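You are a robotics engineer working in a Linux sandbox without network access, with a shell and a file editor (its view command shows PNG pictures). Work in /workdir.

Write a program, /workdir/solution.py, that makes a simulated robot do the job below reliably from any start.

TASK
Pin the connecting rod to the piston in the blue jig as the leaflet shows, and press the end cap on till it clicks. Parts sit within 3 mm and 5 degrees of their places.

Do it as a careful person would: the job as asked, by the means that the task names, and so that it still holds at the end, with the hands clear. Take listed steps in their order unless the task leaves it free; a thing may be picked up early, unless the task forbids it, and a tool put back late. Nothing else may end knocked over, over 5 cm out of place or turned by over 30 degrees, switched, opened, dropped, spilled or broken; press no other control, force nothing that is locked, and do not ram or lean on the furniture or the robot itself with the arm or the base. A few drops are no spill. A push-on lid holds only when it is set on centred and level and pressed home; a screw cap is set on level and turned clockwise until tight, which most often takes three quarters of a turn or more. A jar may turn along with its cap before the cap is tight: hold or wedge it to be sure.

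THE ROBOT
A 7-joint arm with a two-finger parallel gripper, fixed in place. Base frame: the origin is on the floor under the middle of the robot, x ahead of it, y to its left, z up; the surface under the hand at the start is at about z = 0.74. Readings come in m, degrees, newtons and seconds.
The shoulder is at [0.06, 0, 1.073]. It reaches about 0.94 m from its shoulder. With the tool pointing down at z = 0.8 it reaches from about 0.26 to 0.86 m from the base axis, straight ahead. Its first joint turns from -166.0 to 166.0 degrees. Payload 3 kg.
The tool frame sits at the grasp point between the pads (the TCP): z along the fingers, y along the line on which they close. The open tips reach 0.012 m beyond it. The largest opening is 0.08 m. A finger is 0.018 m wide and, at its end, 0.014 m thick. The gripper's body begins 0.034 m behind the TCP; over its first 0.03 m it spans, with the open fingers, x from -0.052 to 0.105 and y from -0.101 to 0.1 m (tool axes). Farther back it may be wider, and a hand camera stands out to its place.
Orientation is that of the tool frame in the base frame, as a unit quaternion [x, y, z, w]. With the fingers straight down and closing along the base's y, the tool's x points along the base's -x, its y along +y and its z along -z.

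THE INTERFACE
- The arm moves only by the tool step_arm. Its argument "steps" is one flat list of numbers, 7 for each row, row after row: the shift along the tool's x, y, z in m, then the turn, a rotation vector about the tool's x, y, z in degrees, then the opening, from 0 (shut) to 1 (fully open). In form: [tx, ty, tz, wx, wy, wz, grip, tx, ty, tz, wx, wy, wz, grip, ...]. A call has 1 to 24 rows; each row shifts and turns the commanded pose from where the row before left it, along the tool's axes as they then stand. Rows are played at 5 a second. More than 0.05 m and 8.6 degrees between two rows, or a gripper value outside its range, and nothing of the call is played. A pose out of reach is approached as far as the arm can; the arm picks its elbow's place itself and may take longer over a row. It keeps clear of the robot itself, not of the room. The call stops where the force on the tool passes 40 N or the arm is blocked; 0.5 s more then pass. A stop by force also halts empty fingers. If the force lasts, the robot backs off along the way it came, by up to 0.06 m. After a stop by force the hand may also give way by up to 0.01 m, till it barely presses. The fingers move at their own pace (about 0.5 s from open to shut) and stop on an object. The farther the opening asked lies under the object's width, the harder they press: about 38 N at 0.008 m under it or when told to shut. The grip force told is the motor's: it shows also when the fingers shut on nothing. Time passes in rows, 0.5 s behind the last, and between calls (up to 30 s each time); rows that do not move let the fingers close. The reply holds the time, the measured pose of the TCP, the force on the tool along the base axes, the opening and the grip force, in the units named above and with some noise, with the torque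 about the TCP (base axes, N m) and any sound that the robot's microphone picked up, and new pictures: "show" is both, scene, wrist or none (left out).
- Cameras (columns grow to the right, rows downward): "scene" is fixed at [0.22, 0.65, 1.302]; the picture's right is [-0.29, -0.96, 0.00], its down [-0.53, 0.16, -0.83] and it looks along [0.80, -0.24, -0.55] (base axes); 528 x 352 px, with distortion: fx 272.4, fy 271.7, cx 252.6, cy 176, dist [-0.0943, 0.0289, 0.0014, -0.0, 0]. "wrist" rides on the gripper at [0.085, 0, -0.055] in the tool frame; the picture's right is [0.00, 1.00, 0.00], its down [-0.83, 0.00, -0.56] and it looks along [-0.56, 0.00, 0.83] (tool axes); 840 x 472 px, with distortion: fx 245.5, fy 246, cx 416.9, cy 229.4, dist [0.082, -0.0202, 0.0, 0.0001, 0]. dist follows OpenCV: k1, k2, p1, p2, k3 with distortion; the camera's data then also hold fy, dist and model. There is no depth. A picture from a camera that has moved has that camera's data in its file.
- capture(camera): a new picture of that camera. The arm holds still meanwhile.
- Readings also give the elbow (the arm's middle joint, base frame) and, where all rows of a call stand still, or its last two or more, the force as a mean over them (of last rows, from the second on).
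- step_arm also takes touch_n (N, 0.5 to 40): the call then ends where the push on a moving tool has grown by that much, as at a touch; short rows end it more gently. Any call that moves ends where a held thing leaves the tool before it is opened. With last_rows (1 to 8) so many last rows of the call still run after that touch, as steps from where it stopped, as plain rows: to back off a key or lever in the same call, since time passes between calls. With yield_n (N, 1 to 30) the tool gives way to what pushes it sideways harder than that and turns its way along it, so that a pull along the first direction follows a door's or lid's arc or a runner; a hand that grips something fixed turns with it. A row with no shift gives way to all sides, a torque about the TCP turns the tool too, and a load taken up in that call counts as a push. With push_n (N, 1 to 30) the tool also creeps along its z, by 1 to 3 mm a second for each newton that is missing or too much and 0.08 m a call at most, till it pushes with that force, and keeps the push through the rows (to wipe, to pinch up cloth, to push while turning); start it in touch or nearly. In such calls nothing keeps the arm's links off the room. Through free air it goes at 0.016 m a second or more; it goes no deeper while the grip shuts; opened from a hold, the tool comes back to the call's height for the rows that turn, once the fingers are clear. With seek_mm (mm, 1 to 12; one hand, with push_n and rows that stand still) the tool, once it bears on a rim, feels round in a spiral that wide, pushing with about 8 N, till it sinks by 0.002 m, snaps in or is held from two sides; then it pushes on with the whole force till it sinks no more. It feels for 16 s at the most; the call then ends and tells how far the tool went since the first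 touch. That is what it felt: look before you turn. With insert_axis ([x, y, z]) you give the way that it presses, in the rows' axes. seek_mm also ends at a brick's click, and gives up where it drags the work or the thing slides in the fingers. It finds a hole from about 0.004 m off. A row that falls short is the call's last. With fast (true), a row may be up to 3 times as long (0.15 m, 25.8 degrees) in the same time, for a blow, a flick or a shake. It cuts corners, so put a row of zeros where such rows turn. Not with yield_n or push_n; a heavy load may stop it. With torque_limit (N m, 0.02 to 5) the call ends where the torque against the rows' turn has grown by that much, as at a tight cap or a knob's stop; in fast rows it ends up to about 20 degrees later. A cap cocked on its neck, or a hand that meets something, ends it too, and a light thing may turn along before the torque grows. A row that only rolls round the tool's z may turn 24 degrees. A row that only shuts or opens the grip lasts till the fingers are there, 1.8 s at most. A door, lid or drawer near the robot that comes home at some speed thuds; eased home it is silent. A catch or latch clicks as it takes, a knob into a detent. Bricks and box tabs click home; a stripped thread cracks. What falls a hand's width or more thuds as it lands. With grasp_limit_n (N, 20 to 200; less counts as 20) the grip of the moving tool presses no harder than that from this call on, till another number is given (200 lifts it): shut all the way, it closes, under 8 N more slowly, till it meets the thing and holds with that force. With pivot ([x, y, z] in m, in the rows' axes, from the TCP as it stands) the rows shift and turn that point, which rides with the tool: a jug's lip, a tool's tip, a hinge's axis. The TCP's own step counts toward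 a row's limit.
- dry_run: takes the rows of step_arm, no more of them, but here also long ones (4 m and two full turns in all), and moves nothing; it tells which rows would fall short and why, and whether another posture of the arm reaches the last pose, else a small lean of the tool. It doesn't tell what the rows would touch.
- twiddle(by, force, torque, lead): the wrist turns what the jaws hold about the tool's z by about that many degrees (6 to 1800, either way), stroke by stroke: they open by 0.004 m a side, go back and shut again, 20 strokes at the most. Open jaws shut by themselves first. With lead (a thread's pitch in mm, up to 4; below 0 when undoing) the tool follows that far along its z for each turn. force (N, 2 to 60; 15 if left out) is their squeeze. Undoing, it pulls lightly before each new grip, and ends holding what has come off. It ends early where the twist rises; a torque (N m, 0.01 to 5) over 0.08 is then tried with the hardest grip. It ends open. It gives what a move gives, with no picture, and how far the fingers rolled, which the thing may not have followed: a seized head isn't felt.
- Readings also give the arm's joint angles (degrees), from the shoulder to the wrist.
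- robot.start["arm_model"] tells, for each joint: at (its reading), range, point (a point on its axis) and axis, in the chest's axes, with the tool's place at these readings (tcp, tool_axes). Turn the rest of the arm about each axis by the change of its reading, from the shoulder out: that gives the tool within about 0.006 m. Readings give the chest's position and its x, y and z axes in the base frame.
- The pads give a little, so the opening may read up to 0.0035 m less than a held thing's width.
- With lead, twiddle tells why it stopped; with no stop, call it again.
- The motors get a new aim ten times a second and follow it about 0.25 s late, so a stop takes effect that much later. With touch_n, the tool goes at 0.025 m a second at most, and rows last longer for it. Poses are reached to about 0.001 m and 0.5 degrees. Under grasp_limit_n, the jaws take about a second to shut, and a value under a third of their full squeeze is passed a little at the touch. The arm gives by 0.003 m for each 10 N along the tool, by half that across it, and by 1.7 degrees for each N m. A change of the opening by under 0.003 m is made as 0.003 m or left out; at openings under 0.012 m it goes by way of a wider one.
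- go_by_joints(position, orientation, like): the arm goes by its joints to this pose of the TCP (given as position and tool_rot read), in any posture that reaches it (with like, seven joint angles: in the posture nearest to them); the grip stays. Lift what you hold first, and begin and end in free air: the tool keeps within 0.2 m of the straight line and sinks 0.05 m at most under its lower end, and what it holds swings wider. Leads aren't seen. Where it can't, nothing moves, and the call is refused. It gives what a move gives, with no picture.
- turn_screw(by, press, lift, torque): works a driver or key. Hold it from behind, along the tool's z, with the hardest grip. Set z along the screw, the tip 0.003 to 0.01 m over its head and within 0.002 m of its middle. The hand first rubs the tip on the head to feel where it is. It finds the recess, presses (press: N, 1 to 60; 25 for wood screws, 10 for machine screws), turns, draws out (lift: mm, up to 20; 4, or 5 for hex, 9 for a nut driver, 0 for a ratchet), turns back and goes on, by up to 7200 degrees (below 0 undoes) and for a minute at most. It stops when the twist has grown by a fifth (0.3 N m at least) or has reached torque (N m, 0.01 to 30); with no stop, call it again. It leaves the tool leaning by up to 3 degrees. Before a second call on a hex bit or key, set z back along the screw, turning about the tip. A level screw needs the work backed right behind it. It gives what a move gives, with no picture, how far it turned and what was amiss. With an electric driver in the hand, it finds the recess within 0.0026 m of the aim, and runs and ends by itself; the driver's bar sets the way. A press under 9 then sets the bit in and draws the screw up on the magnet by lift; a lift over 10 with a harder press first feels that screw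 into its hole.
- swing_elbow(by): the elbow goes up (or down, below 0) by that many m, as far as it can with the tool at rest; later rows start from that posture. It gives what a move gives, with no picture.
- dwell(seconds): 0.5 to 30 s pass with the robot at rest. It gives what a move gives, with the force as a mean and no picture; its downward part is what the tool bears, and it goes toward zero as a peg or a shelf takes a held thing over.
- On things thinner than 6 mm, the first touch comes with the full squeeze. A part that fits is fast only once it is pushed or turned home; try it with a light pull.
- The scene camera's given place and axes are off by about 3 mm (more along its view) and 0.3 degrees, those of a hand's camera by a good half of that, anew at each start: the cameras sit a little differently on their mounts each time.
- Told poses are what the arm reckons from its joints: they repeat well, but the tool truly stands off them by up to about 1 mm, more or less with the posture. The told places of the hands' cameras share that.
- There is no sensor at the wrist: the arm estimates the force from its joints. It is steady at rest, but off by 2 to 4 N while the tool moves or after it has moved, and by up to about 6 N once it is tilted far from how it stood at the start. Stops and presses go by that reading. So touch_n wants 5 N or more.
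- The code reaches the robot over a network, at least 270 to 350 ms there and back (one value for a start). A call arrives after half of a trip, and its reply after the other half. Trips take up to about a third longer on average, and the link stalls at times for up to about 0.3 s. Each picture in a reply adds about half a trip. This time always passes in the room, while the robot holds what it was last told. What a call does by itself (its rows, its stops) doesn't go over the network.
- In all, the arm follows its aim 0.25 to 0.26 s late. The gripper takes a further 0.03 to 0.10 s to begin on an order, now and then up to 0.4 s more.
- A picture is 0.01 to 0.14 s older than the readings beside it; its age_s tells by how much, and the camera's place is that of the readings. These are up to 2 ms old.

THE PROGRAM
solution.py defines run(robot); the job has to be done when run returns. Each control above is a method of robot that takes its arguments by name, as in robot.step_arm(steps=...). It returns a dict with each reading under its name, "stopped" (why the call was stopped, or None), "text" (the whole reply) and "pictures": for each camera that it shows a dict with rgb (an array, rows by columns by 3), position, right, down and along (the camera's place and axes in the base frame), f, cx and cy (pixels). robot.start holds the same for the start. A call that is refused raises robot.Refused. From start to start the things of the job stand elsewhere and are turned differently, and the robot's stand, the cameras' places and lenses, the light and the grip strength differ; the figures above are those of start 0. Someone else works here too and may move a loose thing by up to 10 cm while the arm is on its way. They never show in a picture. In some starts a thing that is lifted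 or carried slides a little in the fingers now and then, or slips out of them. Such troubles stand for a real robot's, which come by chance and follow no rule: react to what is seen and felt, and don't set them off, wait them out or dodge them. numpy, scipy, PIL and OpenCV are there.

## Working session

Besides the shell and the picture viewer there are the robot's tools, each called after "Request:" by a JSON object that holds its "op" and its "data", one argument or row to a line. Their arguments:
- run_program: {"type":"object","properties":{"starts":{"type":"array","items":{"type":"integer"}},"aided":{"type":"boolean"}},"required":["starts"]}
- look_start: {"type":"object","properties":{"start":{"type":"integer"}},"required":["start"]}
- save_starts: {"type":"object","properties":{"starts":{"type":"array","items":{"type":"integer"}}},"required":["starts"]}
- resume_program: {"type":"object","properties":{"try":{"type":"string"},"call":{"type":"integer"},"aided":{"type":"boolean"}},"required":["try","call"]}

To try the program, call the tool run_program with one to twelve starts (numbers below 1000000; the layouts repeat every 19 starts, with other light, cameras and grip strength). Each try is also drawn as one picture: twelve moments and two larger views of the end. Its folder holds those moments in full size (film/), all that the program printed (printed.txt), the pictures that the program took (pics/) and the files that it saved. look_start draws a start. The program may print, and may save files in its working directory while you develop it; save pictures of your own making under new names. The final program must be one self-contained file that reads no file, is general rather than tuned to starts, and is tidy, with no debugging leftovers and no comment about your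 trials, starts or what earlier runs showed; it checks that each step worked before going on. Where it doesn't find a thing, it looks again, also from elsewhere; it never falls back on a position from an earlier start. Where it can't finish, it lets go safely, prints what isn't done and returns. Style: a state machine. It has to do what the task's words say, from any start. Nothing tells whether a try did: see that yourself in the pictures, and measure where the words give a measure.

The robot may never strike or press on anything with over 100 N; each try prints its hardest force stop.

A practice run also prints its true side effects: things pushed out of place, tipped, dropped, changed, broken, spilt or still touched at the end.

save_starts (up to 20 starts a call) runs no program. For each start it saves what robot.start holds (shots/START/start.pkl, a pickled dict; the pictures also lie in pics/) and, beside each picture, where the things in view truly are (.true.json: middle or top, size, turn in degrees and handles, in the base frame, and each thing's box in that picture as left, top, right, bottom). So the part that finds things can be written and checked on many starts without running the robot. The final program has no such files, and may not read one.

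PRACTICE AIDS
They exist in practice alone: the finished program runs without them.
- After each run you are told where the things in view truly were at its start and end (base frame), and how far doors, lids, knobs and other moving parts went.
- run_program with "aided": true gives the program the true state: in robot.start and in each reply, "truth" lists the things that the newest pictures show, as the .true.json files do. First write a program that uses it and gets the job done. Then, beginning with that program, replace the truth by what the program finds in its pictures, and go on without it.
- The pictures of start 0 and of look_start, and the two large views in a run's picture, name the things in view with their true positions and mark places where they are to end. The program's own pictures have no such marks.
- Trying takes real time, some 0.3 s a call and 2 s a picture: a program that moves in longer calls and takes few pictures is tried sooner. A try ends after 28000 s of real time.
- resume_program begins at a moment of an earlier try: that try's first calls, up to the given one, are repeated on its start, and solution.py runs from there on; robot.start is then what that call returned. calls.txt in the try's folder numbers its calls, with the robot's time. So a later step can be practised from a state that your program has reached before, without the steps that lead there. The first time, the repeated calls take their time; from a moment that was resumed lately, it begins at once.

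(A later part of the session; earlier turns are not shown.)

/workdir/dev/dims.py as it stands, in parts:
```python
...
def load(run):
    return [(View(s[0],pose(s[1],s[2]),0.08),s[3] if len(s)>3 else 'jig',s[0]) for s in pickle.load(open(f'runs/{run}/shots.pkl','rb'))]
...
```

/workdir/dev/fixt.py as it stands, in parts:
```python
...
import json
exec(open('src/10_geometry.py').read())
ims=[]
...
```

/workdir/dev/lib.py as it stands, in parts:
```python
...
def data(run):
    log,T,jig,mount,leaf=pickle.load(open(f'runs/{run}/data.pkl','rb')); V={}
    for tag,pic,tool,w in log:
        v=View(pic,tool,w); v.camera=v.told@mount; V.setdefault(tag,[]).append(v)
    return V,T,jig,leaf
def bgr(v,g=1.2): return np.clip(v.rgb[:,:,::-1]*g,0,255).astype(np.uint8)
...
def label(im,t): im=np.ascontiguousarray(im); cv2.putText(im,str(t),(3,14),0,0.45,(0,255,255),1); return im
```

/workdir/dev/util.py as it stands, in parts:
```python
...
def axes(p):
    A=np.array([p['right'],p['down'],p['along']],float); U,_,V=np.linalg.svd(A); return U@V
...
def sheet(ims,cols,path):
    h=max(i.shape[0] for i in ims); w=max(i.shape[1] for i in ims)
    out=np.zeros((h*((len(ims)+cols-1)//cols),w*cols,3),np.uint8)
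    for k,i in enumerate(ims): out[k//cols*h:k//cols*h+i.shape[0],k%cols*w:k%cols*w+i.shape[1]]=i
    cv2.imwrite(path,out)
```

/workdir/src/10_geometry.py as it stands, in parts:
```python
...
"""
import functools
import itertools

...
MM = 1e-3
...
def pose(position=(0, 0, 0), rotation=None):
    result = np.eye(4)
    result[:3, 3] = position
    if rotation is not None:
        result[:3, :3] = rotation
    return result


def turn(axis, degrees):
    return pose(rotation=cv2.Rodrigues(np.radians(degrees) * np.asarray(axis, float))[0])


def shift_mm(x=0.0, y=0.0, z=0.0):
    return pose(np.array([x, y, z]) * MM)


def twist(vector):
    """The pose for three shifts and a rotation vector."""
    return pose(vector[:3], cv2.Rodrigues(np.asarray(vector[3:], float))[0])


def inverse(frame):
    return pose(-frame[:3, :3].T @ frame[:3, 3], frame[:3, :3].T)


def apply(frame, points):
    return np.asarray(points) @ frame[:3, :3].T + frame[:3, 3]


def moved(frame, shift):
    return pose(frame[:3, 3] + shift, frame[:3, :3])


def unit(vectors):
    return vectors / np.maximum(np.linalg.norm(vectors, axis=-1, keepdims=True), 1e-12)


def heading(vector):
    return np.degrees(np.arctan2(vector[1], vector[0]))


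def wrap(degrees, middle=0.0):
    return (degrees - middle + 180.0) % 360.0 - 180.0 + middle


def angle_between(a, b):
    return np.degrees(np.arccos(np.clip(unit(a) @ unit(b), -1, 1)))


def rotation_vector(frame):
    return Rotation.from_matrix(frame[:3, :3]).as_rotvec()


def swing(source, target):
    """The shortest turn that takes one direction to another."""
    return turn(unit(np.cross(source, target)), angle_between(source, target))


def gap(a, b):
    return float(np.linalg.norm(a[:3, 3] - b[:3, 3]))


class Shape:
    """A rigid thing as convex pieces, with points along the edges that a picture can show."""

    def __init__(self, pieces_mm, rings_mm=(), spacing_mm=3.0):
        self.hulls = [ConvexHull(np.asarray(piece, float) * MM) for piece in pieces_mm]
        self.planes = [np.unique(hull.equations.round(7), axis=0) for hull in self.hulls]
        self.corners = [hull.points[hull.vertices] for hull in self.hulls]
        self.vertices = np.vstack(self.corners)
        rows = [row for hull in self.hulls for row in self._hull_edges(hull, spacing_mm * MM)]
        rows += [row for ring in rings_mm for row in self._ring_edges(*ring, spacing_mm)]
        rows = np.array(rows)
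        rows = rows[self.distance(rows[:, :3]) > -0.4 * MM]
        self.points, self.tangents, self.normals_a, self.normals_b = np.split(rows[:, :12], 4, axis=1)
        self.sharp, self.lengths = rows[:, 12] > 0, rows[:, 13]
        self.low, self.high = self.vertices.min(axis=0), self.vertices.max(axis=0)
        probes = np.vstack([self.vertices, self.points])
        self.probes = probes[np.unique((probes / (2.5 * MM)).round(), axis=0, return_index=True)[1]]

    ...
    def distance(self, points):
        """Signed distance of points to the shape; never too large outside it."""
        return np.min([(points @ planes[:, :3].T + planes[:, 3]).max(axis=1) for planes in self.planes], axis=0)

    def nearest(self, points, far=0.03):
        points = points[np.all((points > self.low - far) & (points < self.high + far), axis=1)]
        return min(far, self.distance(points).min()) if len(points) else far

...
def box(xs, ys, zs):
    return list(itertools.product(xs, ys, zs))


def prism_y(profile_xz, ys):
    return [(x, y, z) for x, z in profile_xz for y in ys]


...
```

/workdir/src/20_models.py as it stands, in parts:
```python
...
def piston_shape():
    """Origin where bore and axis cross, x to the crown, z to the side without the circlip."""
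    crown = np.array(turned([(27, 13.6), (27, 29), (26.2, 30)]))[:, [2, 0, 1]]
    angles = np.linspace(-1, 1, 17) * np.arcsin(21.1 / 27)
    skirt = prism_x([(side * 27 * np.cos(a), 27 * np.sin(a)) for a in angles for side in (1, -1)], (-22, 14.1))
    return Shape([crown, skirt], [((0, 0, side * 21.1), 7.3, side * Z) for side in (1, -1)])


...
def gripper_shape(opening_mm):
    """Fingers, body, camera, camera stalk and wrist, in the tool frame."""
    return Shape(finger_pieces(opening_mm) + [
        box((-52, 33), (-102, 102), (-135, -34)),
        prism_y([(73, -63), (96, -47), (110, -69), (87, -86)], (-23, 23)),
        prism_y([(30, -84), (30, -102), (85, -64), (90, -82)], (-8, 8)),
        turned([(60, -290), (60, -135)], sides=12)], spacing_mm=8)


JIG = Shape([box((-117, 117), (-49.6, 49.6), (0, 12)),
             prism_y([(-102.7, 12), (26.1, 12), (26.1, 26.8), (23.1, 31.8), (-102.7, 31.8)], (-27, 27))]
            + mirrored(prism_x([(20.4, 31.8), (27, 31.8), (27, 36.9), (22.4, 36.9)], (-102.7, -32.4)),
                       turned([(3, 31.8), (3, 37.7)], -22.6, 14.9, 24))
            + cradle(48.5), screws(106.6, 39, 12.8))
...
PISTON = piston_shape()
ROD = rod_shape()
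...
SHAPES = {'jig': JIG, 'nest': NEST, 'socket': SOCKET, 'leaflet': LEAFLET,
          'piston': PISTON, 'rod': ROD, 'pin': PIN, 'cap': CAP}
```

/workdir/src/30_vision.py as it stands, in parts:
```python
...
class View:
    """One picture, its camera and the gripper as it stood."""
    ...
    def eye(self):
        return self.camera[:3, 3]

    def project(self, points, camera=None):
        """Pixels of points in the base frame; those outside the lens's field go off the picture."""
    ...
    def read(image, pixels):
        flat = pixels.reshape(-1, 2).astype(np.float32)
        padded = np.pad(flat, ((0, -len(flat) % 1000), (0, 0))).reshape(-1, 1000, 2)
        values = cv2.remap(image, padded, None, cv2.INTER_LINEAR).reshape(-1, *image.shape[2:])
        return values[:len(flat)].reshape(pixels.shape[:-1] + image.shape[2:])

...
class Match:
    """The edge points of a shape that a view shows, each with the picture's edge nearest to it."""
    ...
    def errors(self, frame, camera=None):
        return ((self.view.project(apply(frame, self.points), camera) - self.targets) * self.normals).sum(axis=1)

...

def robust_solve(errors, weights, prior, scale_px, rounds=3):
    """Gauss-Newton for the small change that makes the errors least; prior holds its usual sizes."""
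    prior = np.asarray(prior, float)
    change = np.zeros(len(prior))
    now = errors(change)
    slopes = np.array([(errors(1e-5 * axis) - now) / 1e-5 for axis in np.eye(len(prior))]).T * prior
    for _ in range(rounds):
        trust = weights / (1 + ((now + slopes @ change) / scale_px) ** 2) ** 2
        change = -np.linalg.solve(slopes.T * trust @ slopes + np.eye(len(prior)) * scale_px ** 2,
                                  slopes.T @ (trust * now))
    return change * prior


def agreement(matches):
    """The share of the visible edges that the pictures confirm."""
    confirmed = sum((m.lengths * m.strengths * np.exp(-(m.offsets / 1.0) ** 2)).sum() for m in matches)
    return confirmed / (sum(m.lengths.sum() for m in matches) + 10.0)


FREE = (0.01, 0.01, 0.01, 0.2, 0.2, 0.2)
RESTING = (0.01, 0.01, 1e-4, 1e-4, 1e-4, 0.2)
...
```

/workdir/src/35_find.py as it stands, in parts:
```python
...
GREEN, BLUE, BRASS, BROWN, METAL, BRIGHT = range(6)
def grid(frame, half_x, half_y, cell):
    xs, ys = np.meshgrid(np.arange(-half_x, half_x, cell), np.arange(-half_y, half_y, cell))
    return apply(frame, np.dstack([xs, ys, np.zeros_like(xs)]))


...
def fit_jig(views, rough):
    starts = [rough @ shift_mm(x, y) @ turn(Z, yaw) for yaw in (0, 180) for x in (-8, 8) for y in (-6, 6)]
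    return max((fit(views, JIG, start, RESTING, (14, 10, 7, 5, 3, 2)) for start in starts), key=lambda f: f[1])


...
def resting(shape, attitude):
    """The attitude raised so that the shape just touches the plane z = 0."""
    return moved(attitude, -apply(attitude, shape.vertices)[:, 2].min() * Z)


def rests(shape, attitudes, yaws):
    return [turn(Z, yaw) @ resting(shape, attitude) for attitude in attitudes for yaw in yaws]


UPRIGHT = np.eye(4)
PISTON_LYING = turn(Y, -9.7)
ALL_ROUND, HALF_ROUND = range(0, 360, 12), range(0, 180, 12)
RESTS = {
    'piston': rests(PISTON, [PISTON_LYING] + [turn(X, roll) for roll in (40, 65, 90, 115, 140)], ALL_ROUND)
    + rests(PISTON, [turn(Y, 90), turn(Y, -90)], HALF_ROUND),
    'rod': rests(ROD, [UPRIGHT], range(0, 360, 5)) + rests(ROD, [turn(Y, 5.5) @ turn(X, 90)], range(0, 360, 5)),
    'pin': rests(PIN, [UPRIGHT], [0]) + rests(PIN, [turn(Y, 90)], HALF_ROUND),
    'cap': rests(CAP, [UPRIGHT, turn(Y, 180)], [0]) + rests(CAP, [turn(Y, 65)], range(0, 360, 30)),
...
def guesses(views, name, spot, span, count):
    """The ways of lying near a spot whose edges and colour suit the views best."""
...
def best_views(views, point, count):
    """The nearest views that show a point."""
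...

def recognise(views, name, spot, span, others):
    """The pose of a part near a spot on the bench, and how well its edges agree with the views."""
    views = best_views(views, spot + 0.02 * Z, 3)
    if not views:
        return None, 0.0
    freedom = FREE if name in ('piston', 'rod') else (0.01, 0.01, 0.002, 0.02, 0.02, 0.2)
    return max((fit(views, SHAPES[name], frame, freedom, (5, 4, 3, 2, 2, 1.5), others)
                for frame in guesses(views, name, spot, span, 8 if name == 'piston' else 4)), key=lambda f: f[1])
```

View /workdir/pics/a.png

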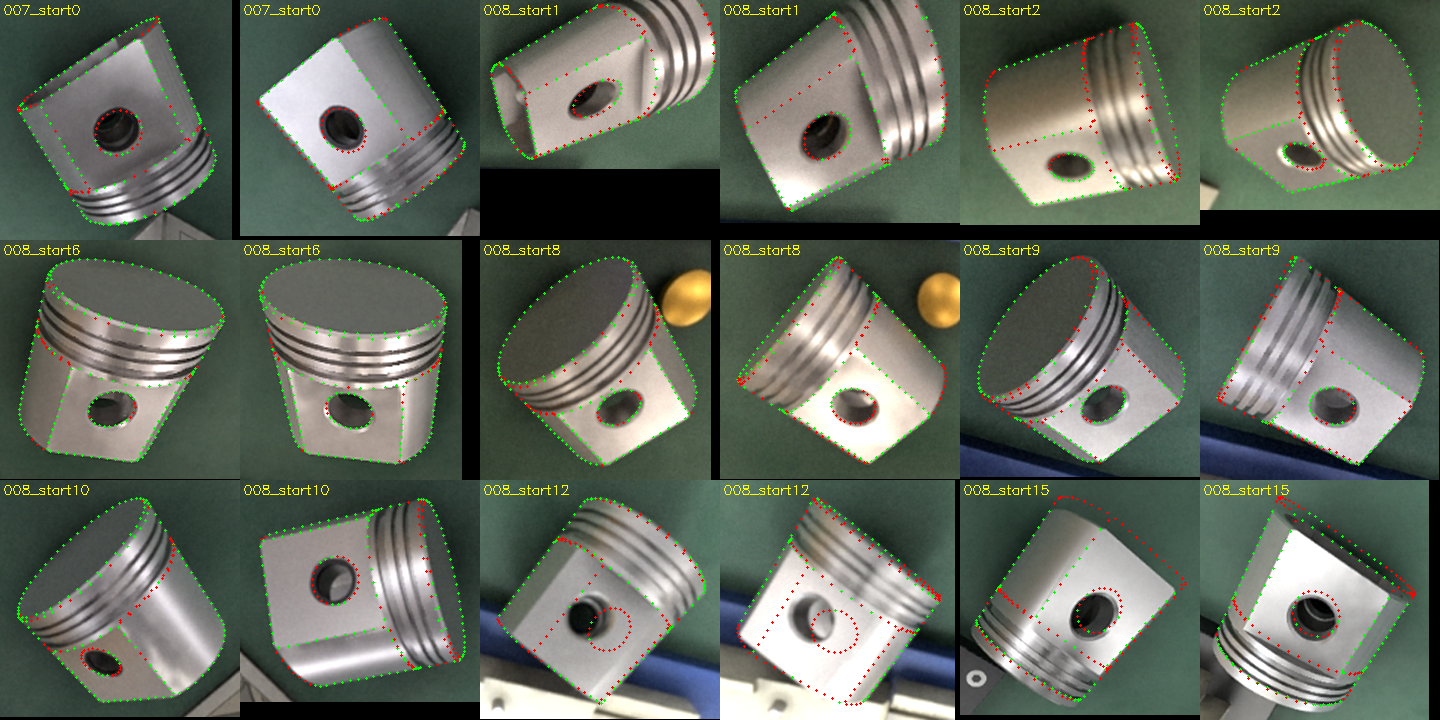

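```bash
cd /workdir && python - <<'E'
import re
s=open('src/30_vision.py').read()
s=s.replace('''def robust_solve(errors, weights, prior, scale_px, rounds=3):
    """Gauss-Newton for the small change that makes the errors least; prior holds its usual sizes."""
    prior = np.asarray(prior, float)
    change = np.zeros(len(prior))
    now = errors(change)
    slopes = np.array([(errors(1e-5 * axis) - now) / 1e-5 for axis in np.eye(len(prior))]).T * prior
    for _ in range(rounds):
        trust = weights / (1 + ((now + slopes @ change) / scale_px) ** 2) ** 2
        change = -np.linalg.solve(slopes.T * trust @ slopes + np.eye(len(prior)) * scale_px ** 2,
                                  slopes.T @ (trust * now))
    return change * prior
''','''def robust_solve(errors, weights, start, usual, scale_px, rounds=3):
    """A Gauss-Newton step toward the values that make the errors least; usual holds their likely sizes."""
    now = errors(start)
    slopes = np.array([(errors(start + 1e-5 * axis) - now) / 1e-5 for axis in np.eye(len(start))]).T * usual
    change = np.zeros(len(start))
    for _ in range(rounds):
        trust = weights / (1 + ((now + slopes @ change) / scale_px) ** 2) ** 2
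        change = -np.linalg.solve(slopes.T * trust @ slopes + np.eye(len(start)) * scale_px ** 2,
                                  slopes.T @ (trust * now) + scale_px ** 2 * start / usual)
    return start + change * usual
''')
a=s.index('FREE = (0.01')
s=s[:a]+'''def freedom(shifts_mm, turns_degrees):
    """How far a pose may be off, along and about three axes."""
    return np.r_[np.broadcast_to(shifts_mm, 3) * MM, np.radians(np.broadcast_to(turns_degrees, 3))]


FREE = freedom(15, 20)
RESTING = freedom((15, 15, 0.1), (0.01, 0.01, 20))
NUDGED = freedom(1, 0.3)


def fit(views, shape, frame, usual=FREE, reaches=(6, 4, 3, 2, 1.5), others=(), axes=np.eye(4)):
    """Draws a pose onto the edges in the views; also tells how well they agree with it."""
    pivot = pose(frame[:3, 3], axes[:3, :3])
    relative, change = inverse(pivot) @ frame, np.zeros(6)
    for reach in reaches:
        matches = [Match(view, shape, frame, reach, others) for view in views]
        change = robust_solve(lambda v: np.concatenate([m.errors(pivot @ twist(v) @ relative) for m in matches]),
                              np.concatenate([m.weights for m in matches]), change, usual, reach / 2)
        frame = pivot @ twist(change) @ relative
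    return frame, agreement([Match(view, shape, frame, 2.0, others) for view in views])


def best_fit(views, shape, frames, **options):
    return max((fit(views, shape, frame, **options) for frame in frames), key=lambda result: result[1])


def calibrate(views, jig):
    """The jig's pose and the error of the hand camera's mounting, from views all round the jig."""
    change = np.zeros(12)
    for reach in (8, 5, 3, 2, 1.5, 1.5):
        matches = [Match(view, JIG, jig @ twist(change[:6]), reach) for view in views]
        change = robust_solve(
            lambda v: np.concatenate([m.errors(jig @ twist(v[:6]), m.view.told @ twist(v[6:])) for m in matches]),
            np.concatenate([m.weights for m in matches]), change, np.r_[FREE, freedom(3, 0.3)], reach / 2)
        for view in views:
            view.camera = view.told @ twist(change[6:])
    return jig @ twist(change[:6]), twist(change[6:]), agreement(matches)


'''
open('src/30_vision.py','w').write(s)
s=open('src/35_find.py').read()
s=s.replace('''    return max((fit(views, JIG, start, RESTING, (14, 10, 7, 5, 3, 2)) for start in starts), key=lambda f: f[1])''','''    return best_fit(views, JIG, starts, usual=RESTING, reaches=(14, 10, 7, 5, 3, 2))''')
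s=s.replace('''    'piston': rests(PISTON, [PISTON_LYING] + [turn(X, roll) for roll in (40, 65, 90, 115, 140)], ALL_ROUND)
''','''    'piston': rests(PISTON, [PISTON_LYING, turn(Y, -28), turn(Y, 12), turn(Y, 28)]
                    + [turn(X, roll) for roll in (40, 65, 90, 115, 140)], ALL_ROUND)
''')
s=s.replace('''    'rod': rests(ROD, [UPRIGHT], range(0, 360, 5)) + rests(ROD, [turn(Y, 5.5) @ turn(X, 90)], range(0, 360, 5)),
''','''    'rod': rests(ROD, [shift_mm(-x) for x in (0, 29, 58, 88)] + [turn(Y, 5.5) @ turn(X, 90)], range(0, 360, 6)),
''')
a=s.index('def recognise(')
s=s[:a]+'''NEAR_MISSES = {
    'piston': [shift_mm(x) for x in (-4, 4)] + [turn(X, roll) for roll in range(18, 180, 18)]
    + [turn(axis, degrees) for axis in (Y, Z) for degrees in (-8, 8)],
    'rod': [shift_mm(x, 0, z) for x, z in ((-4, 0), (4, 0), (0, -3), (0, 3))] + [turn(Y, -6), turn(Y, 6)],
    'pin': [shift_mm(z=-3), shift_mm(z=3)],
    'cap': [shift_mm(z=-2), shift_mm(z=2)],
}


def polish(views, name, frames, **options):
    """The best fit from these poses, and from the poses that are easily taken for it."""
    best = best_fit(views, SHAPES[name], frames, **options)
    for _ in range(3):
        other = best_fit(views, SHAPES[name], [best[0] @ miss for miss in NEAR_MISSES[name]], **options)
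        if other[1] < best[1] + 0.02:
            break
        best = other
    return best


def recognise(views, name, spot, span, others):
    """The pose of a part near a spot on the bench, and how well its edges agree with the views."""
    views = best_views(views, spot + 0.02 * Z, 3)
    if not views:
        return None, 0.0
    usual = FREE if name in ('piston', 'rod') else freedom((10, 10, 2), (1, 1, 20))
    return polish(views, name, guesses(views, name, spot, span, 6), usual=usual, others=others)


'''
open('src/35_find.py','w').write(s)
E
cat > dev/x.py <<'E'
exec(open('dev/lib.py').read())
ims=[]
def rect(v,f,s):
    g=np.linspace(-11,11,200); P=np.dstack([*np.meshgrid(g,g),np.full((200,200),s*21.1)])*MM
    e=apply(inverse(f),v.eye); P=apply(turn(Z,heading(e)),P)
    uv=v.project(apply(f,P)).astype(np.float32)
    im=cv2.remap(bgr(v,1.0),uv[...,0],uv[...,1],cv2.INTER_CUBIC)
    return (255*(im/255.)**0.6).astype(np.uint8)
out=[]
for run in ['007_start0']+[f'008_start{i}' for i in (1,2,6,8,9,10,12,15)]:
    V,T,jig,leaf=data(run)
    c=np.array(T['piston']['centre']); c[2]=.74
    t=time.time()
    f,q=recognise(V['piston'],'piston',c,0.015,[(JIG,jig)])
    print(run,round(q,2),apply(f,(0.004,0,0))-T['piston']['centre'],angle_between(f[:3,2],Z),time.time()-t)
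    for v in V['piston']:
        e=apply(inverse(f),v.eye); s=np.sign(e[2]); e=e-(0,0,s*0.021); th=angle_between(e,s*Z)
        ims.append(label(rect(v,f,s),run[4:]+' %d'%th))
sheet(ims,6,'pics/a.png')
E
python dev/x.py; python -c "
import pickle
d=pickle.load(open('/workdir/runs/003_start0/shots.pkl','rb')); print(type(d),len(d)); print(type(d[0]), d[0].keys() if hasattr(d[0],'keys') else [type(x) for x in d[0]])"
```

```text
007_start0 0.7 [0.0013 0.0002 0.0016] 9.855748432284528 1.1546955108642578
008_start1 0.61 [ 0.0003  0.0002 -0.0001] 10.49074815251293 1.1318421363830566
008_start2 0.61 [0.0002 0.0005 0.0003] 8.945999374617248 1.1151394844055176
008_start6 0.82 [ 0.0002 -0.0008 -0.0005] 9.523848499200163 1.1653048992156982
008_start8 0.7 [-0.0008 -0.0008 -0.0001] 9.522284125417558 1.1452500820159912
008_start9 0.67 [-0.0017 -0.0013 -0.0012] 9.642059413773978 1.4072320461273193
008_start10 0.69 [-0.0005 -0.0004 -0.0004] 140.8282668714262 1.0938725471496582
008_start12 0.6 [ 0.0001 -0.0008  0.0007] 154.63838610757975 1.4025399684906006
008_start15 0.69 [-0.0005 -0.0005 -0.0001] 9.926346024403612 1.3664133548736572
<class 'list'> 8
<class 'tuple'> [<class 'dict'>, <class 'numpy.ndarray'>, <class 'numpy.ndarray'>, <class 'str'>]
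```

View /workdir/pics/a.png

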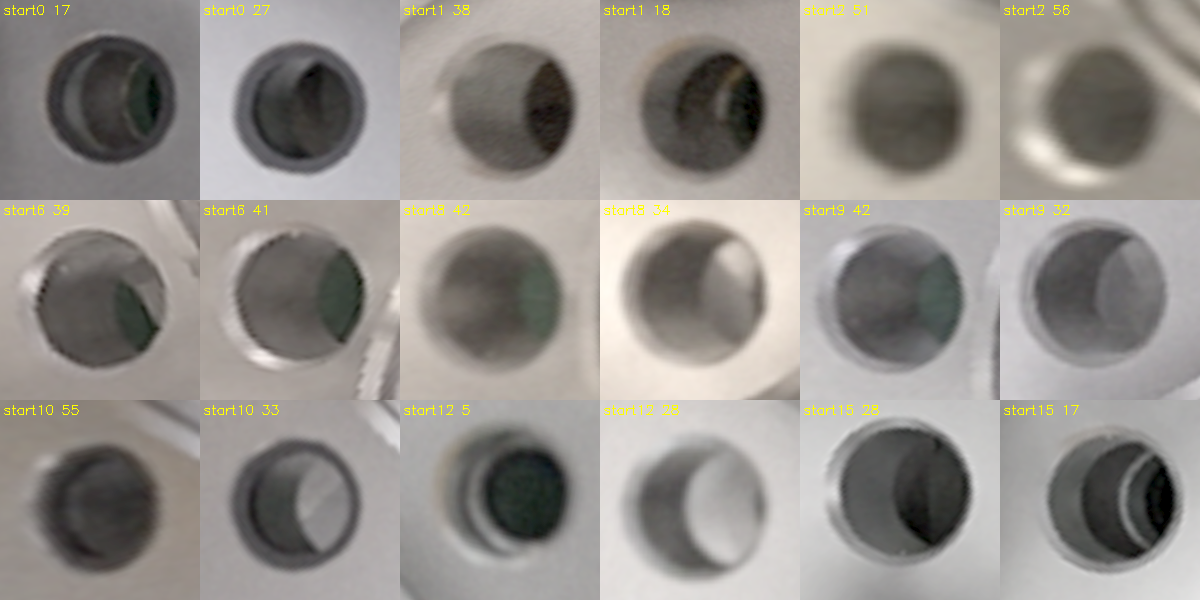

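```bash
cd /workdir && python - <<'E'
s=open('src/20_models.py').read()
s=s.replace("[((0, 0, side * 21.1), 7.3, side * Z) for side in (1, -1)])","[((0, 0, side * 20.85), 7.3, side * Z) for side in (1, -1)])")
s=s.replace('''        box((-52, 33), (-102, 102), (-135, -34)),
        prism_y([(73, -63), (96, -47), (110, -69), (87, -86)], (-23, 23)),''','''        box((-53, 33), (-104, 104), (-135, -33)),
        prism_y([(70, -62), (97, -44), (113, -70), (87, -88)], (-26, 26)),''')
open('src/20_models.py','w').write(s)
s=open('src/10_geometry.py').read()
s=s.replace("import functools\n","import collections\nimport functools\n")
s=s.replace('''    return turn(unit(np.cross(source, target)), angle_between(source, target))
''','''    return turn(unit(np.cross(source, target) + 1e-9 * X), angle_between(source, target))
''')
s=s.replace('''    return float(np.linalg.norm(a[:3, 3] - b[:3, 3]))
''','''    return float(np.linalg.norm(a[:3, 3] - b[:3, 3]))


def turn_gap(a, b):
    return float(np.degrees(np.linalg.norm(rotation_vector(inverse(a) @ b))))


def raised(frame, mm):
    return moved(frame, mm * MM * Z)
''')
s=s.replace('''        probes = np.vstack([self.vertices, self.points])
''','''        self.middle = (self.low + self.high) / 2
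        probes = np.vstack([self.vertices, self.points])
''')
open('src/10_geometry.py','w').write(s)
E
cat > src/40_motion.py <<'E'
# ---------------------------------------------------------------- moving

FULL_OPENING = 0.08
DOWN = np.diag([-1.0, 1.0, -1.0, 1.0])
CAMERA_IN_TOOL = np.array([0.085, 0.0, -0.055])


class Trouble(Exception):
    """A step did not go as planned."""


def tool_pose(position, yaw, lean=0.0):
    """Fingers down, the camera looking toward yaw; a lean swings the fingers that way."""
    return pose(position) @ turn(Z, yaw) @ turn(Y, -lean) @ DOWN


def camera_pose(eye, yaw, lean=0.0):
    return tool_pose(eye, yaw, lean) @ pose(-CAMERA_IN_TOOL)


def tool_yaw(tool):
    return heading(-(swing(tool[:3, 2], -Z) @ tool)[:3, 0])


def tool_lean(tool):
    return angle_between(tool[:3, 2], -Z)


class Arm:
    """The robot, driven by poses. It keeps track of the commanded pose, from which rows count."""

    def __init__(self, robot):
        self.robot, self.reading = robot, robot.start
        self.aim, self.opening = self.tool, min(self.width, FULL_OPENING)
        self.shoulder = np.add(robot.start['chest position'], robot.start['arm_model']['point'][1])
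        self.mount = np.eye(4)
        self.heard = ''

    @property
    def tool(self):
        return pose(self.reading['position'], Rotation.from_quat(self.reading['tool_rot']).as_matrix())

    @property
    def width(self):
        return self.reading['grip_width']

    @property
    def force(self):
        return np.array(self.reading.get('mean force') or self.reading['ft_force'])

    def bearing(self, point):
        return heading(point - self.shoulder)

    def wrist_turn(self, tool):
        """Degrees by which the last joint stands off the middle of its range, roughly."""
        return wrap(tool_yaw(tool) - self.bearing(tool[:3, 3]) - 45)

    def stretch(self, tool):
        """How far the wrist is from the shoulder, as a share of the arm's full reach."""
        flange = tool[:3, 3] - 0.207 * tool[:3, 2] - self.shoulder
        along = flange @ tool[:3, 2]
        return np.hypot(along, np.linalg.norm(flange - along * tool[:3, 2]) - 0.088) / 0.719

    def can_reach(self, tool):
        return 0.4 < self.stretch(tool) < 0.975 and abs(self.wrist_turn(tool)) < 163

    def between(self, start, end, step=0.04, step_degrees=7.5):
        """Poses along a straight line, turning the way that the last joint has room for."""
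        leans = [rotation_vector(swing(-Z, tool[:3, 2])) for tool in (start, end)]
        yaws = [self.wrist_turn(tool) + self.bearing(tool[:3, 3]) + 45 for tool in (start, end)]
        if gap(start, end) < 0.1 and abs(wrap(yaws[1] - yaws[0])) < 12:
            yaws[1] = wrap(yaws[1], yaws[0])
        degrees = abs(yaws[1] - yaws[0]) + np.degrees(np.linalg.norm(leans[1] - leans[0]))
        count = int(np.ceil(max(gap(start, end) / step, degrees / step_degrees, 0.5)))
        return [twist(np.r_[start[:3, 3] + t * (end - start)[:3, 3], leans[0] + t * (leans[1] - leans[0])])
                @ turn(Z, yaws[0] + t * (yaws[1] - yaws[0])) @ DOWN for t in np.arange(1, count + 1) / count]

    def path(self, stations, step=0.04):
        """Poses through the stations, with a pause at each so that no corner is cut."""
        poses = [self.aim]
        for station in stations:
            poses += self.between(poses[-1], station, step) + [station]
        return poses[1:]

    def rows(self, poses):
        changes = [inverse(a) @ b for a, b in zip([self.aim] + poses, poses)]
        return [float(number) for change in changes
                for number in (*change[:3, 3], *np.degrees(rotation_vector(change)), self.opening / FULL_OPENING)]

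    def play(self, poses, **options):
        """Runs through the poses; tells whether the robot got to the end without a stop."""
        for first in range(0, len(poses), 24):
            chunk, start = poses[first:first + 24], self.aim
            self.reading = self.robot.step_arm(steps=self.rows(chunk), **options)
            self.heard += self.reading['text']
            self.aim = chunk[-1]
            if self.reading['stopped']:
                line = unit((chunk[-1] - start)[:3, 3])
                self.aim = moved(self.aim, line * (line @ (self.tool - self.aim)[:3, 3]))
                if 'touch_n' not in options or gap(self.aim, self.tool) > 3 * MM:
                    self.aim = self.tool
                return False
            if gap(self.aim, self.tool) > 0.02 or turn_gap(self.aim, self.tool) > 5:
                self.aim = self.tool
                return False
        return True

    def follow(self, stations, step=0.04):
        if not self.play(self.path(stations, step)):
            raise Trouble(f"a move was cut short ({self.reading['stopped'] or 'out of reach'})")

    def feel(self, shift, touch_n=7.0, step=3 * MM):
        """Moves along a line till it touches something; tells whether it did."""
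        return not self.play(self.between(self.aim, moved(self.aim, shift), step), touch_n=touch_n)

    def settle(self, goal, within=0.3 * MM, tries=5):
        """Trims the commanded pose till the measured one is at the goal."""
        for _ in range(tries):
            if gap(self.tool, goal) < within and turn_gap(self.tool, goal) < 0.25:
                return
            self.follow([self.aim @ inverse(self.tool) @ goal])
            if gap(self.aim, self.tool) > 4 * MM:
                raise Trouble('the hand is held back')

    def grip(self, opening):
        self.opening = float(np.clip(opening, 0, FULL_OPENING))
        self.play([self.aim] * 3)

    def look(self):
        picture = self.robot.capture(camera='wrist')['pictures']['wrist']
        view = View(picture, self.tool, self.width)
        view.camera = view.told @ self.mount
        return view


class Bench:
    """Where everything is known to stand, and what a move would touch."""

    def __init__(self, height):
        self.height = height
        self.places = {}
        self.facing = None

    def others(self, *skip):
        return [(SHAPES[name], place) for name, place in self.places.items() if name not in skip]

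    def below(self, point):
        return np.r_[point[:2], self.height]

    def room(self, shape, frame, skip=()):
        """The least gap between a shape and the bench or the things on it; the leaflet gets a wider berth."""
        least = min(0.03, apply(frame, shape.vertices)[:, 2].min() - self.height)
        for name, place in self.places.items():
            if name not in skip and least > 0:
                relative, other = inverse(place) @ frame, SHAPES[name]
                apart = min(other.nearest(apply(relative, shape.probes)),
                            shape.nearest(apply(inverse(relative), other.probes)))
                least = min(least, apart - (7 * MM if name == 'leaflet' and apart < 0.03 else 0))
        return least

    def hand_room(self, tool, opening, skip=()):
        return self.room(gripper_shape(round(opening / MM)), tool, skip)


class Hand:
    """Moves of the gripper, and of what it holds, that keep clear of the things on the bench."""

    def __init__(self, arm, bench):
        self.arm, self.bench = arm, bench
        self.load, self.hold = None, None

    def room(self, tool):
        least = self.bench.hand_room(tool, self.arm.width)
        return min(least, self.bench.room(SHAPES[self.load], tool @ self.hold)) if self.load else least

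    def routes(self, goal):
        def lifted(tool, height):
            return moved(tool, max(0.0, self.bench.height + height - tool[2, 3]) * Z)

        start = self.arm.aim
        yield [goal]
        for height in (0.07, 0.1, 0.13, 0.17):
            yield [lifted(start, height), lifted(goal, height), goal]
        for back, height in itertools.product((0.05, 0.15), (0.11, 0.16)):
            hub = apply(self.bench.facing, (-back, 0, height))
            yield [lifted(start, height), pose(hub, start[:3, :3]), pose(hub, goal[:3, :3]), lifted(goal, height), goal]
            yield [pose(hub, start[:3, :3]), pose(hub, goal[:3, :3]), goal]

    def route(self, goal):
        """The first route that keeps its distance, except close to its two ends."""
        ends = [(end, self.room(end) - 0.7 * MM) for end in (self.arm.aim, goal)]

        def clear(tool, margin):
            needed = min([margin] + [room + 0.15 * max(0.0, gap(tool, end) - 0.04) for end, room in ends])
            return self.arm.stretch(tool) < 0.99 and self.room(tool) >= needed

        for margin in (12 * MM, 4 * MM):
            for stations in self.routes(goal):
                if all(clear(tool, margin) for tool in self.arm.path(stations, 0.015)):
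                    return stations
        return None

    def travel(self, goal):
        stations = self.route(goal)
        if stations is None:
            raise Trouble('there is no free way')
        self.arm.follow([s for s, before in zip(stations, [self.arm.aim] + stations) if not np.allclose(s, before)]
                        or [goal], 0.025 if self.load else 0.04)

    def look_from(self, tools, margin=8 * MM):
        """A picture from the first of these poses that the hand can take; None if it can take none."""
        for tool in tools:
            if self.arm.can_reach(tool) and self.room(tool) > margin and self.route(tool):
                self.travel(tool)
                return self.arm.look()
        return None

    def look_round(self, point):
        """Two close pictures of a point, from either side."""
        views = []
        for side in (-0.035, 0.035):
            views.append(self.look_from(
                camera_pose(point + apply(turn(Z, yaw), (-back, side, height)), yaw, lean)
                for back, height, lean in ((0.045, 0.115, 0), (0.08, 0.125, 0), (0.11, 0.125, 10), (0.15, 0.13, 20))
                for yaw in self.arm.bearing(point) + np.array([0, 30, -30, 60, -60])))
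        return [view for view in views if view]


E
cat > src/45_plan.py <<'E'
# ---------------------------------------------------------------- choosing grips

SEATS = {'piston': shift_mm(48.5, 0, 40.1), 'rod': shift_mm(-39.6, 0, 39.8)}
ROD_STROKE_MM = 39
FLAT_MM = 21.1
ENTERED_MM = {'pin': 16.0, 'cap': 2.0}

Grip = collections.namedtuple('Grip', 'tool width cost')
Move = collections.namedtuple('Move', 'grip opening goal into_jig')


def level(vector):
    return unit(vector * (1, 1, 0))


def holds(name, place):
    """Where the pads may take a part: point and closing line, width, reach of the tips below it, and a cost."""
    x, y, z = place[:3, :3].T
    fan = [turn(Z, yaw)[:3, 0] for yaw in range(0, 180, 15)]
    if name == 'piston':
        roll = np.degrees(np.arcsin(abs(y[2])))
        for reach, cost in ((9, 0), (7, 4), (5, 10)):
            if roll < 8:
                yield (4, 0, 0), y, 54, reach, cost
            elif abs(x[2]) < 0.8:
                yield (4 if roll < 35 else 20, 0, 0), level(np.cross(x, Z)), 54, reach, cost
            if abs(z[2]) < 0.15:
                yield (2, 0, 0), z, 2 * FLAT_MM, reach, cost + 10
            if roll < 35 and abs(x[2]) < 0.3:
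                yield (4, 0, 0), level(x), 52, reach, cost + 40
    elif name == 'rod' and abs(z[2]) > 0.7:
        for yaw in (0, 15, -15, 30, -30):
            yield (0, 0, 0), level(turn(Z, yaw)[:3, :3] @ y), 39.6, 1.3, abs(yaw) / 2
        yield (42, 0, 0), level(y), 15, 4, 60
    elif name == 'rod':
        yield (30, 0, 0), level(z), 10, 8, 0
    elif name == 'pin' and abs(z[2]) > 0.9:
        for line in fan:
            yield (0, 0, 17.75 * np.sign(z[2])), line, 14, 13, 0
    elif name == 'pin':
        for end in (-11, 11):
            yield (0, 0, end), level(np.cross(z, Z)), 14, 5.5, 0
    else:
        for line in fan if abs(z[2]) > 0.95 else [level(np.cross(z, Z))]:
            yield (0, 0, 2.1), line, 19, 3.5, 0


def grips(name, place):
    """Tool poses that take a part where it is."""
    for point_mm, line, width_mm, reach_mm, cost in holds(name, place):
        point = apply(place, np.array(point_mm) * MM)
        for across, lean in itertools.product((line, -line), range(-52, 37, 4)):
            tool = tool_pose(point, heading(across) - 90, lean)
            tool = pose(point, (swing(tool[:3, 1], across) @ tool)[:3, :3])
            tool = tool @ shift_mm(z=-3 if name != 'pin' else 0)
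            lowest = apply(tool, np.array([(-9, 0, 12), (9, 0, 12)]) * MM)[:, 2].min()
            yield Grip(moved(tool, (point[2] - reach_mm * MM - lowest) * Z), width_mm * MM, cost + abs(lean))


def aimed(attitude, hold, position, yaw):
    """A part's pose with this attitude, turned about the upright so that the hand that holds it has this yaw."""
    return pose(position) @ turn(Z, yaw - tool_yaw(attitude @ inverse(hold))) @ attitude


def stood_up(name, place):
    """The part's attitude after the least turn that sets its axis upright."""
    axis = place[:3, 2] * (np.sign(place[2, 2] + 1e-9) if name == 'pin' else 1)
    return swing(axis, Z) @ pose(rotation=place[:3, :3])


class Planner:
    """Finds a grip that serves both where a part lies and where it is to go."""

    def __init__(self, arm, bench):
        self.arm, self.bench = arm, bench

    def seat(self, name):
        if name in SEATS:
            return self.bench.places['jig'] @ SEATS[name]
        return self.bench.places['piston'] @ shift_mm(z=FLAT_MM - (22.25 if name == 'pin' else 0))

    def jig_goals(self, name, place, grip):
        """Poses in the jig at which the hand is to let the part go, each with a cost."""
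        hold, seat = inverse(grip.tool) @ place, self.seat(name)
        if name == 'piston':
            yield seat, 0
        elif name == 'rod':
            if abs(grip.width - 39.6 * MM) < MM:
                yield seat, 0 if hold[0, 0] > 0 else 60
        else:
            mouth = apply(self.bench.places['piston'], (0, 0, FLAT_MM * MM))
            height = (17.75 if name == 'pin' else 5) - ENTERED_MM[name]
            ends = [place, place @ turn(X, 180)] if name == 'pin' else [place]
            for end, (yaw, cost) in itertools.product(ends, ((0, 0), (180, 25))):
                attitude = swing(end[:3, 2], Z) @ pose(rotation=place[:3, :3])
                yield aimed(attitude, hold, mouth + height * MM * Z, heading(seat[:3, 0]) + yaw), cost

    def bench_goals(self, name, attitudes, place, grip, spots):
        hold = inverse(grip.tool) @ place
        for (attitude, cost), spot, yaw in itertools.product(attitudes, spots, (0, 60, -60)):
            rest = resting(SHAPES[name], attitude)
            rest = moved(rest, -apply(rest, SHAPES[name].middle) * (1, 1, 0))
            yield aimed(rest, hold, spot, self.arm.bearing(spot) + yaw), cost + abs(yaw) / 3

    def way_stations(self, name, place):
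        """Attitudes to set a part down in when no grip serves for the jig, the most useful group first."""
        now = pose(rotation=place[:3, :3])
        if name == 'piston':
            yield [(PISTON_LYING @ turn(Y, pitch), 2 * abs(pitch)) for pitch in (0, 6, -6)]
            if abs(now[2, 0]) < 0.9:
                yield [(turn(Y, pitch) @ turn(Y, -90) @ turn(X, roll), 2 * abs(pitch))
                       for roll in (0,) for pitch in (0, 6, -6)] + [(swing(now[:3, 0], Z) @ now, 0)]
        elif name == 'rod':
            yield [(turn(X, roll), abs(roll)) for roll in (0, 20, -20)]
        else:
            upright = stood_up(name, place)
            axis = unit(np.cross(place[:3, 2], Z))
            yield [(turn(axis, tilt) @ upright, 4 * abs(tilt)) for tilt in (0, 4, -4, 8, -8)]
        yield [(now, 0)]

    def fits(self, tool, opening, skip=(), rise_mm=45):
        """The room that the hand has at a pose and on the way down to it; below zero if it cannot go there."""
        if not (self.arm.can_reach(tool) and self.arm.can_reach(raised(tool, rise_mm))):
            return -1.0
        least = 0.03
        for height in (0, 0.3 * rise_mm, 0.65 * rise_mm, rise_mm):
            if least > 0:
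                least = min(least, self.bench.hand_room(raised(tool, height), opening, skip))
        return least

    def best_move(self, name, place, goals_of, into_jig):
        takes = []
        for grip in grips(name, place):
            for goal, cost in goals_of(grip) if self.arm.can_reach(grip.tool) else ():
                tool = goal @ inverse(place) @ grip.tool
                if tool_lean(tool) < 66 and abs(tool[2, 1]) < 0.35:
                    takes.append((grip.cost + cost + 1.5 * tool_lean(tool), grip, goal, tool))
        best, least, openings = None, np.inf, {}
        for cost, grip, goal, tool in sorted(takes, key=lambda take: take[0]):
            if cost > least:
                break
            if id(grip) not in openings:
                openings[id(grip)] = self.opening_for(grip)
            opening, pinch = openings[id(grip)]
            cost += pinch + self.strain(grip.tool) + self.strain(tool)
            if cost < least and self.fits(tool, grip.width + 8 * MM, (name,)) > 0.7 * MM:
                best, least = Move(grip, opening, goal, into_jig), cost
        return best

    def strain(self, tool):
        return 600 * max(0.0, self.arm.stretch(tool) - 0.93) + max(0.0, abs(self.arm.wrist_turn(tool)) - 150)

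    def opening_for(self, grip):
        """The widest opening that there is room for, and what its tightness costs."""
        for play_mm, cost in ((22, 0), (14, 8), (8, 25)):
            opening = min(FULL_OPENING, grip.width + play_mm * MM)
            if self.fits(grip.tool, opening) > 1.2 * MM:
                return opening, cost
        return 0.0, np.inf

    def free_spots(self, name, views):
        """Empty green places between the robot and the jig, the roomiest first."""
        found = []
        for x, y in itertools.product((-0.15, -0.19), np.arange(-0.24, 0.25, 0.04)):
            spot = self.bench.below(apply(self.bench.facing, (x, y, 0)))
            patch = grid(pose(spot), 0.06, 0.06, 0.01)
            green = max(view.read(view.colours, view.project(patch))[..., GREEN].mean() for view in views)
            apart = min(SHAPES[other].distance(apply(inverse(place), spot[None]))[0]
                        for other, place in self.bench.places.items() if other != name)
            if green > 0.6 and apart > 0.07 and np.linalg.norm((spot - self.arm.shoulder)[:2]) > 0.36:
                found.append((min(apart, 0.14) - 0.1 * np.linalg.norm(spot - self.bench.places[name][:3, 3]), spot))
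        return [spot for _, spot in sorted(found, key=lambda item: -item[0])[:2]]

    def plan(self, name, views):
        place = self.bench.places[name]
        move = self.best_move(name, place, lambda grip: self.jig_goals(name, place, grip), True)
        spots = [] if move else self.free_spots(name, views)
        for attitudes in self.way_stations(name, place):
            move = move or self.best_move(
                name, place, lambda grip: self.bench_goals(name, attitudes, place, grip, spots), False)
        if move is None:
            raise Trouble(f'there is no room to grip the {name}')
        return move


E
cat > dev/x.py <<'E'
exec(open('dev/lib.py').read())
NM=dict(piston='piston',rod='connecting rod',pin='piston pin',cap='end cap')
class R: pass
for st in range(19):
    r=R(); r.start=pickle.load(open(f'shots/{st}/start.pkl','rb'))
    if st==0: print(r.start.keys()); import json; print(open('shots/0/pics/000_scene.true.json').read()[:1500])
E
python dev/x.py
```

```text
dict_keys(['stopped', 'text', 'time_s', 'position', 'tool_rot', 'ft_force', 'torque', 'grip_width', 'grasp_force', 'joint angles', 'elbow', 'chest position', 'chest axes', 'pictures', 'arm_model'])
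{"time_s": 0.0, "things": [{"name": "piston", "centre": [0.784, 0.013, 0.765], "size": [0.052, 0.054, 0.054], "yaw": -116.0, "tilt": 170, "foot_top_z": [0.734, 0.796], "box": [375, 181, 397, 200]}, {"name": "connecting rod", "centre": [0.721, 0.332, 0.748], "size": [0.12, 0.04, 0.016], "yaw": 179.0, "tilt": 0, "foot_top_z": [0.74, 0.756], "box": [298, 212, 323, 244]}, {"name": "piston pin", "centre": [0.725, 0.266, 0.758], "size": [0.014, 0.014, 0.036], "yaw": -45.0, "tilt": 0, "foot_top_z": [0.74, 0.775], "box": [325, 213, 333, 225]}, {"name": "end cap", "centre": [0.574, 0.256, 0.745], "size": [0.019, 0.019, 0.01], "yaw": 92.0, "tilt": 0, "foot_top_z": [0.74, 0.75], "box": [357, 257, 365, 263]}]}
```

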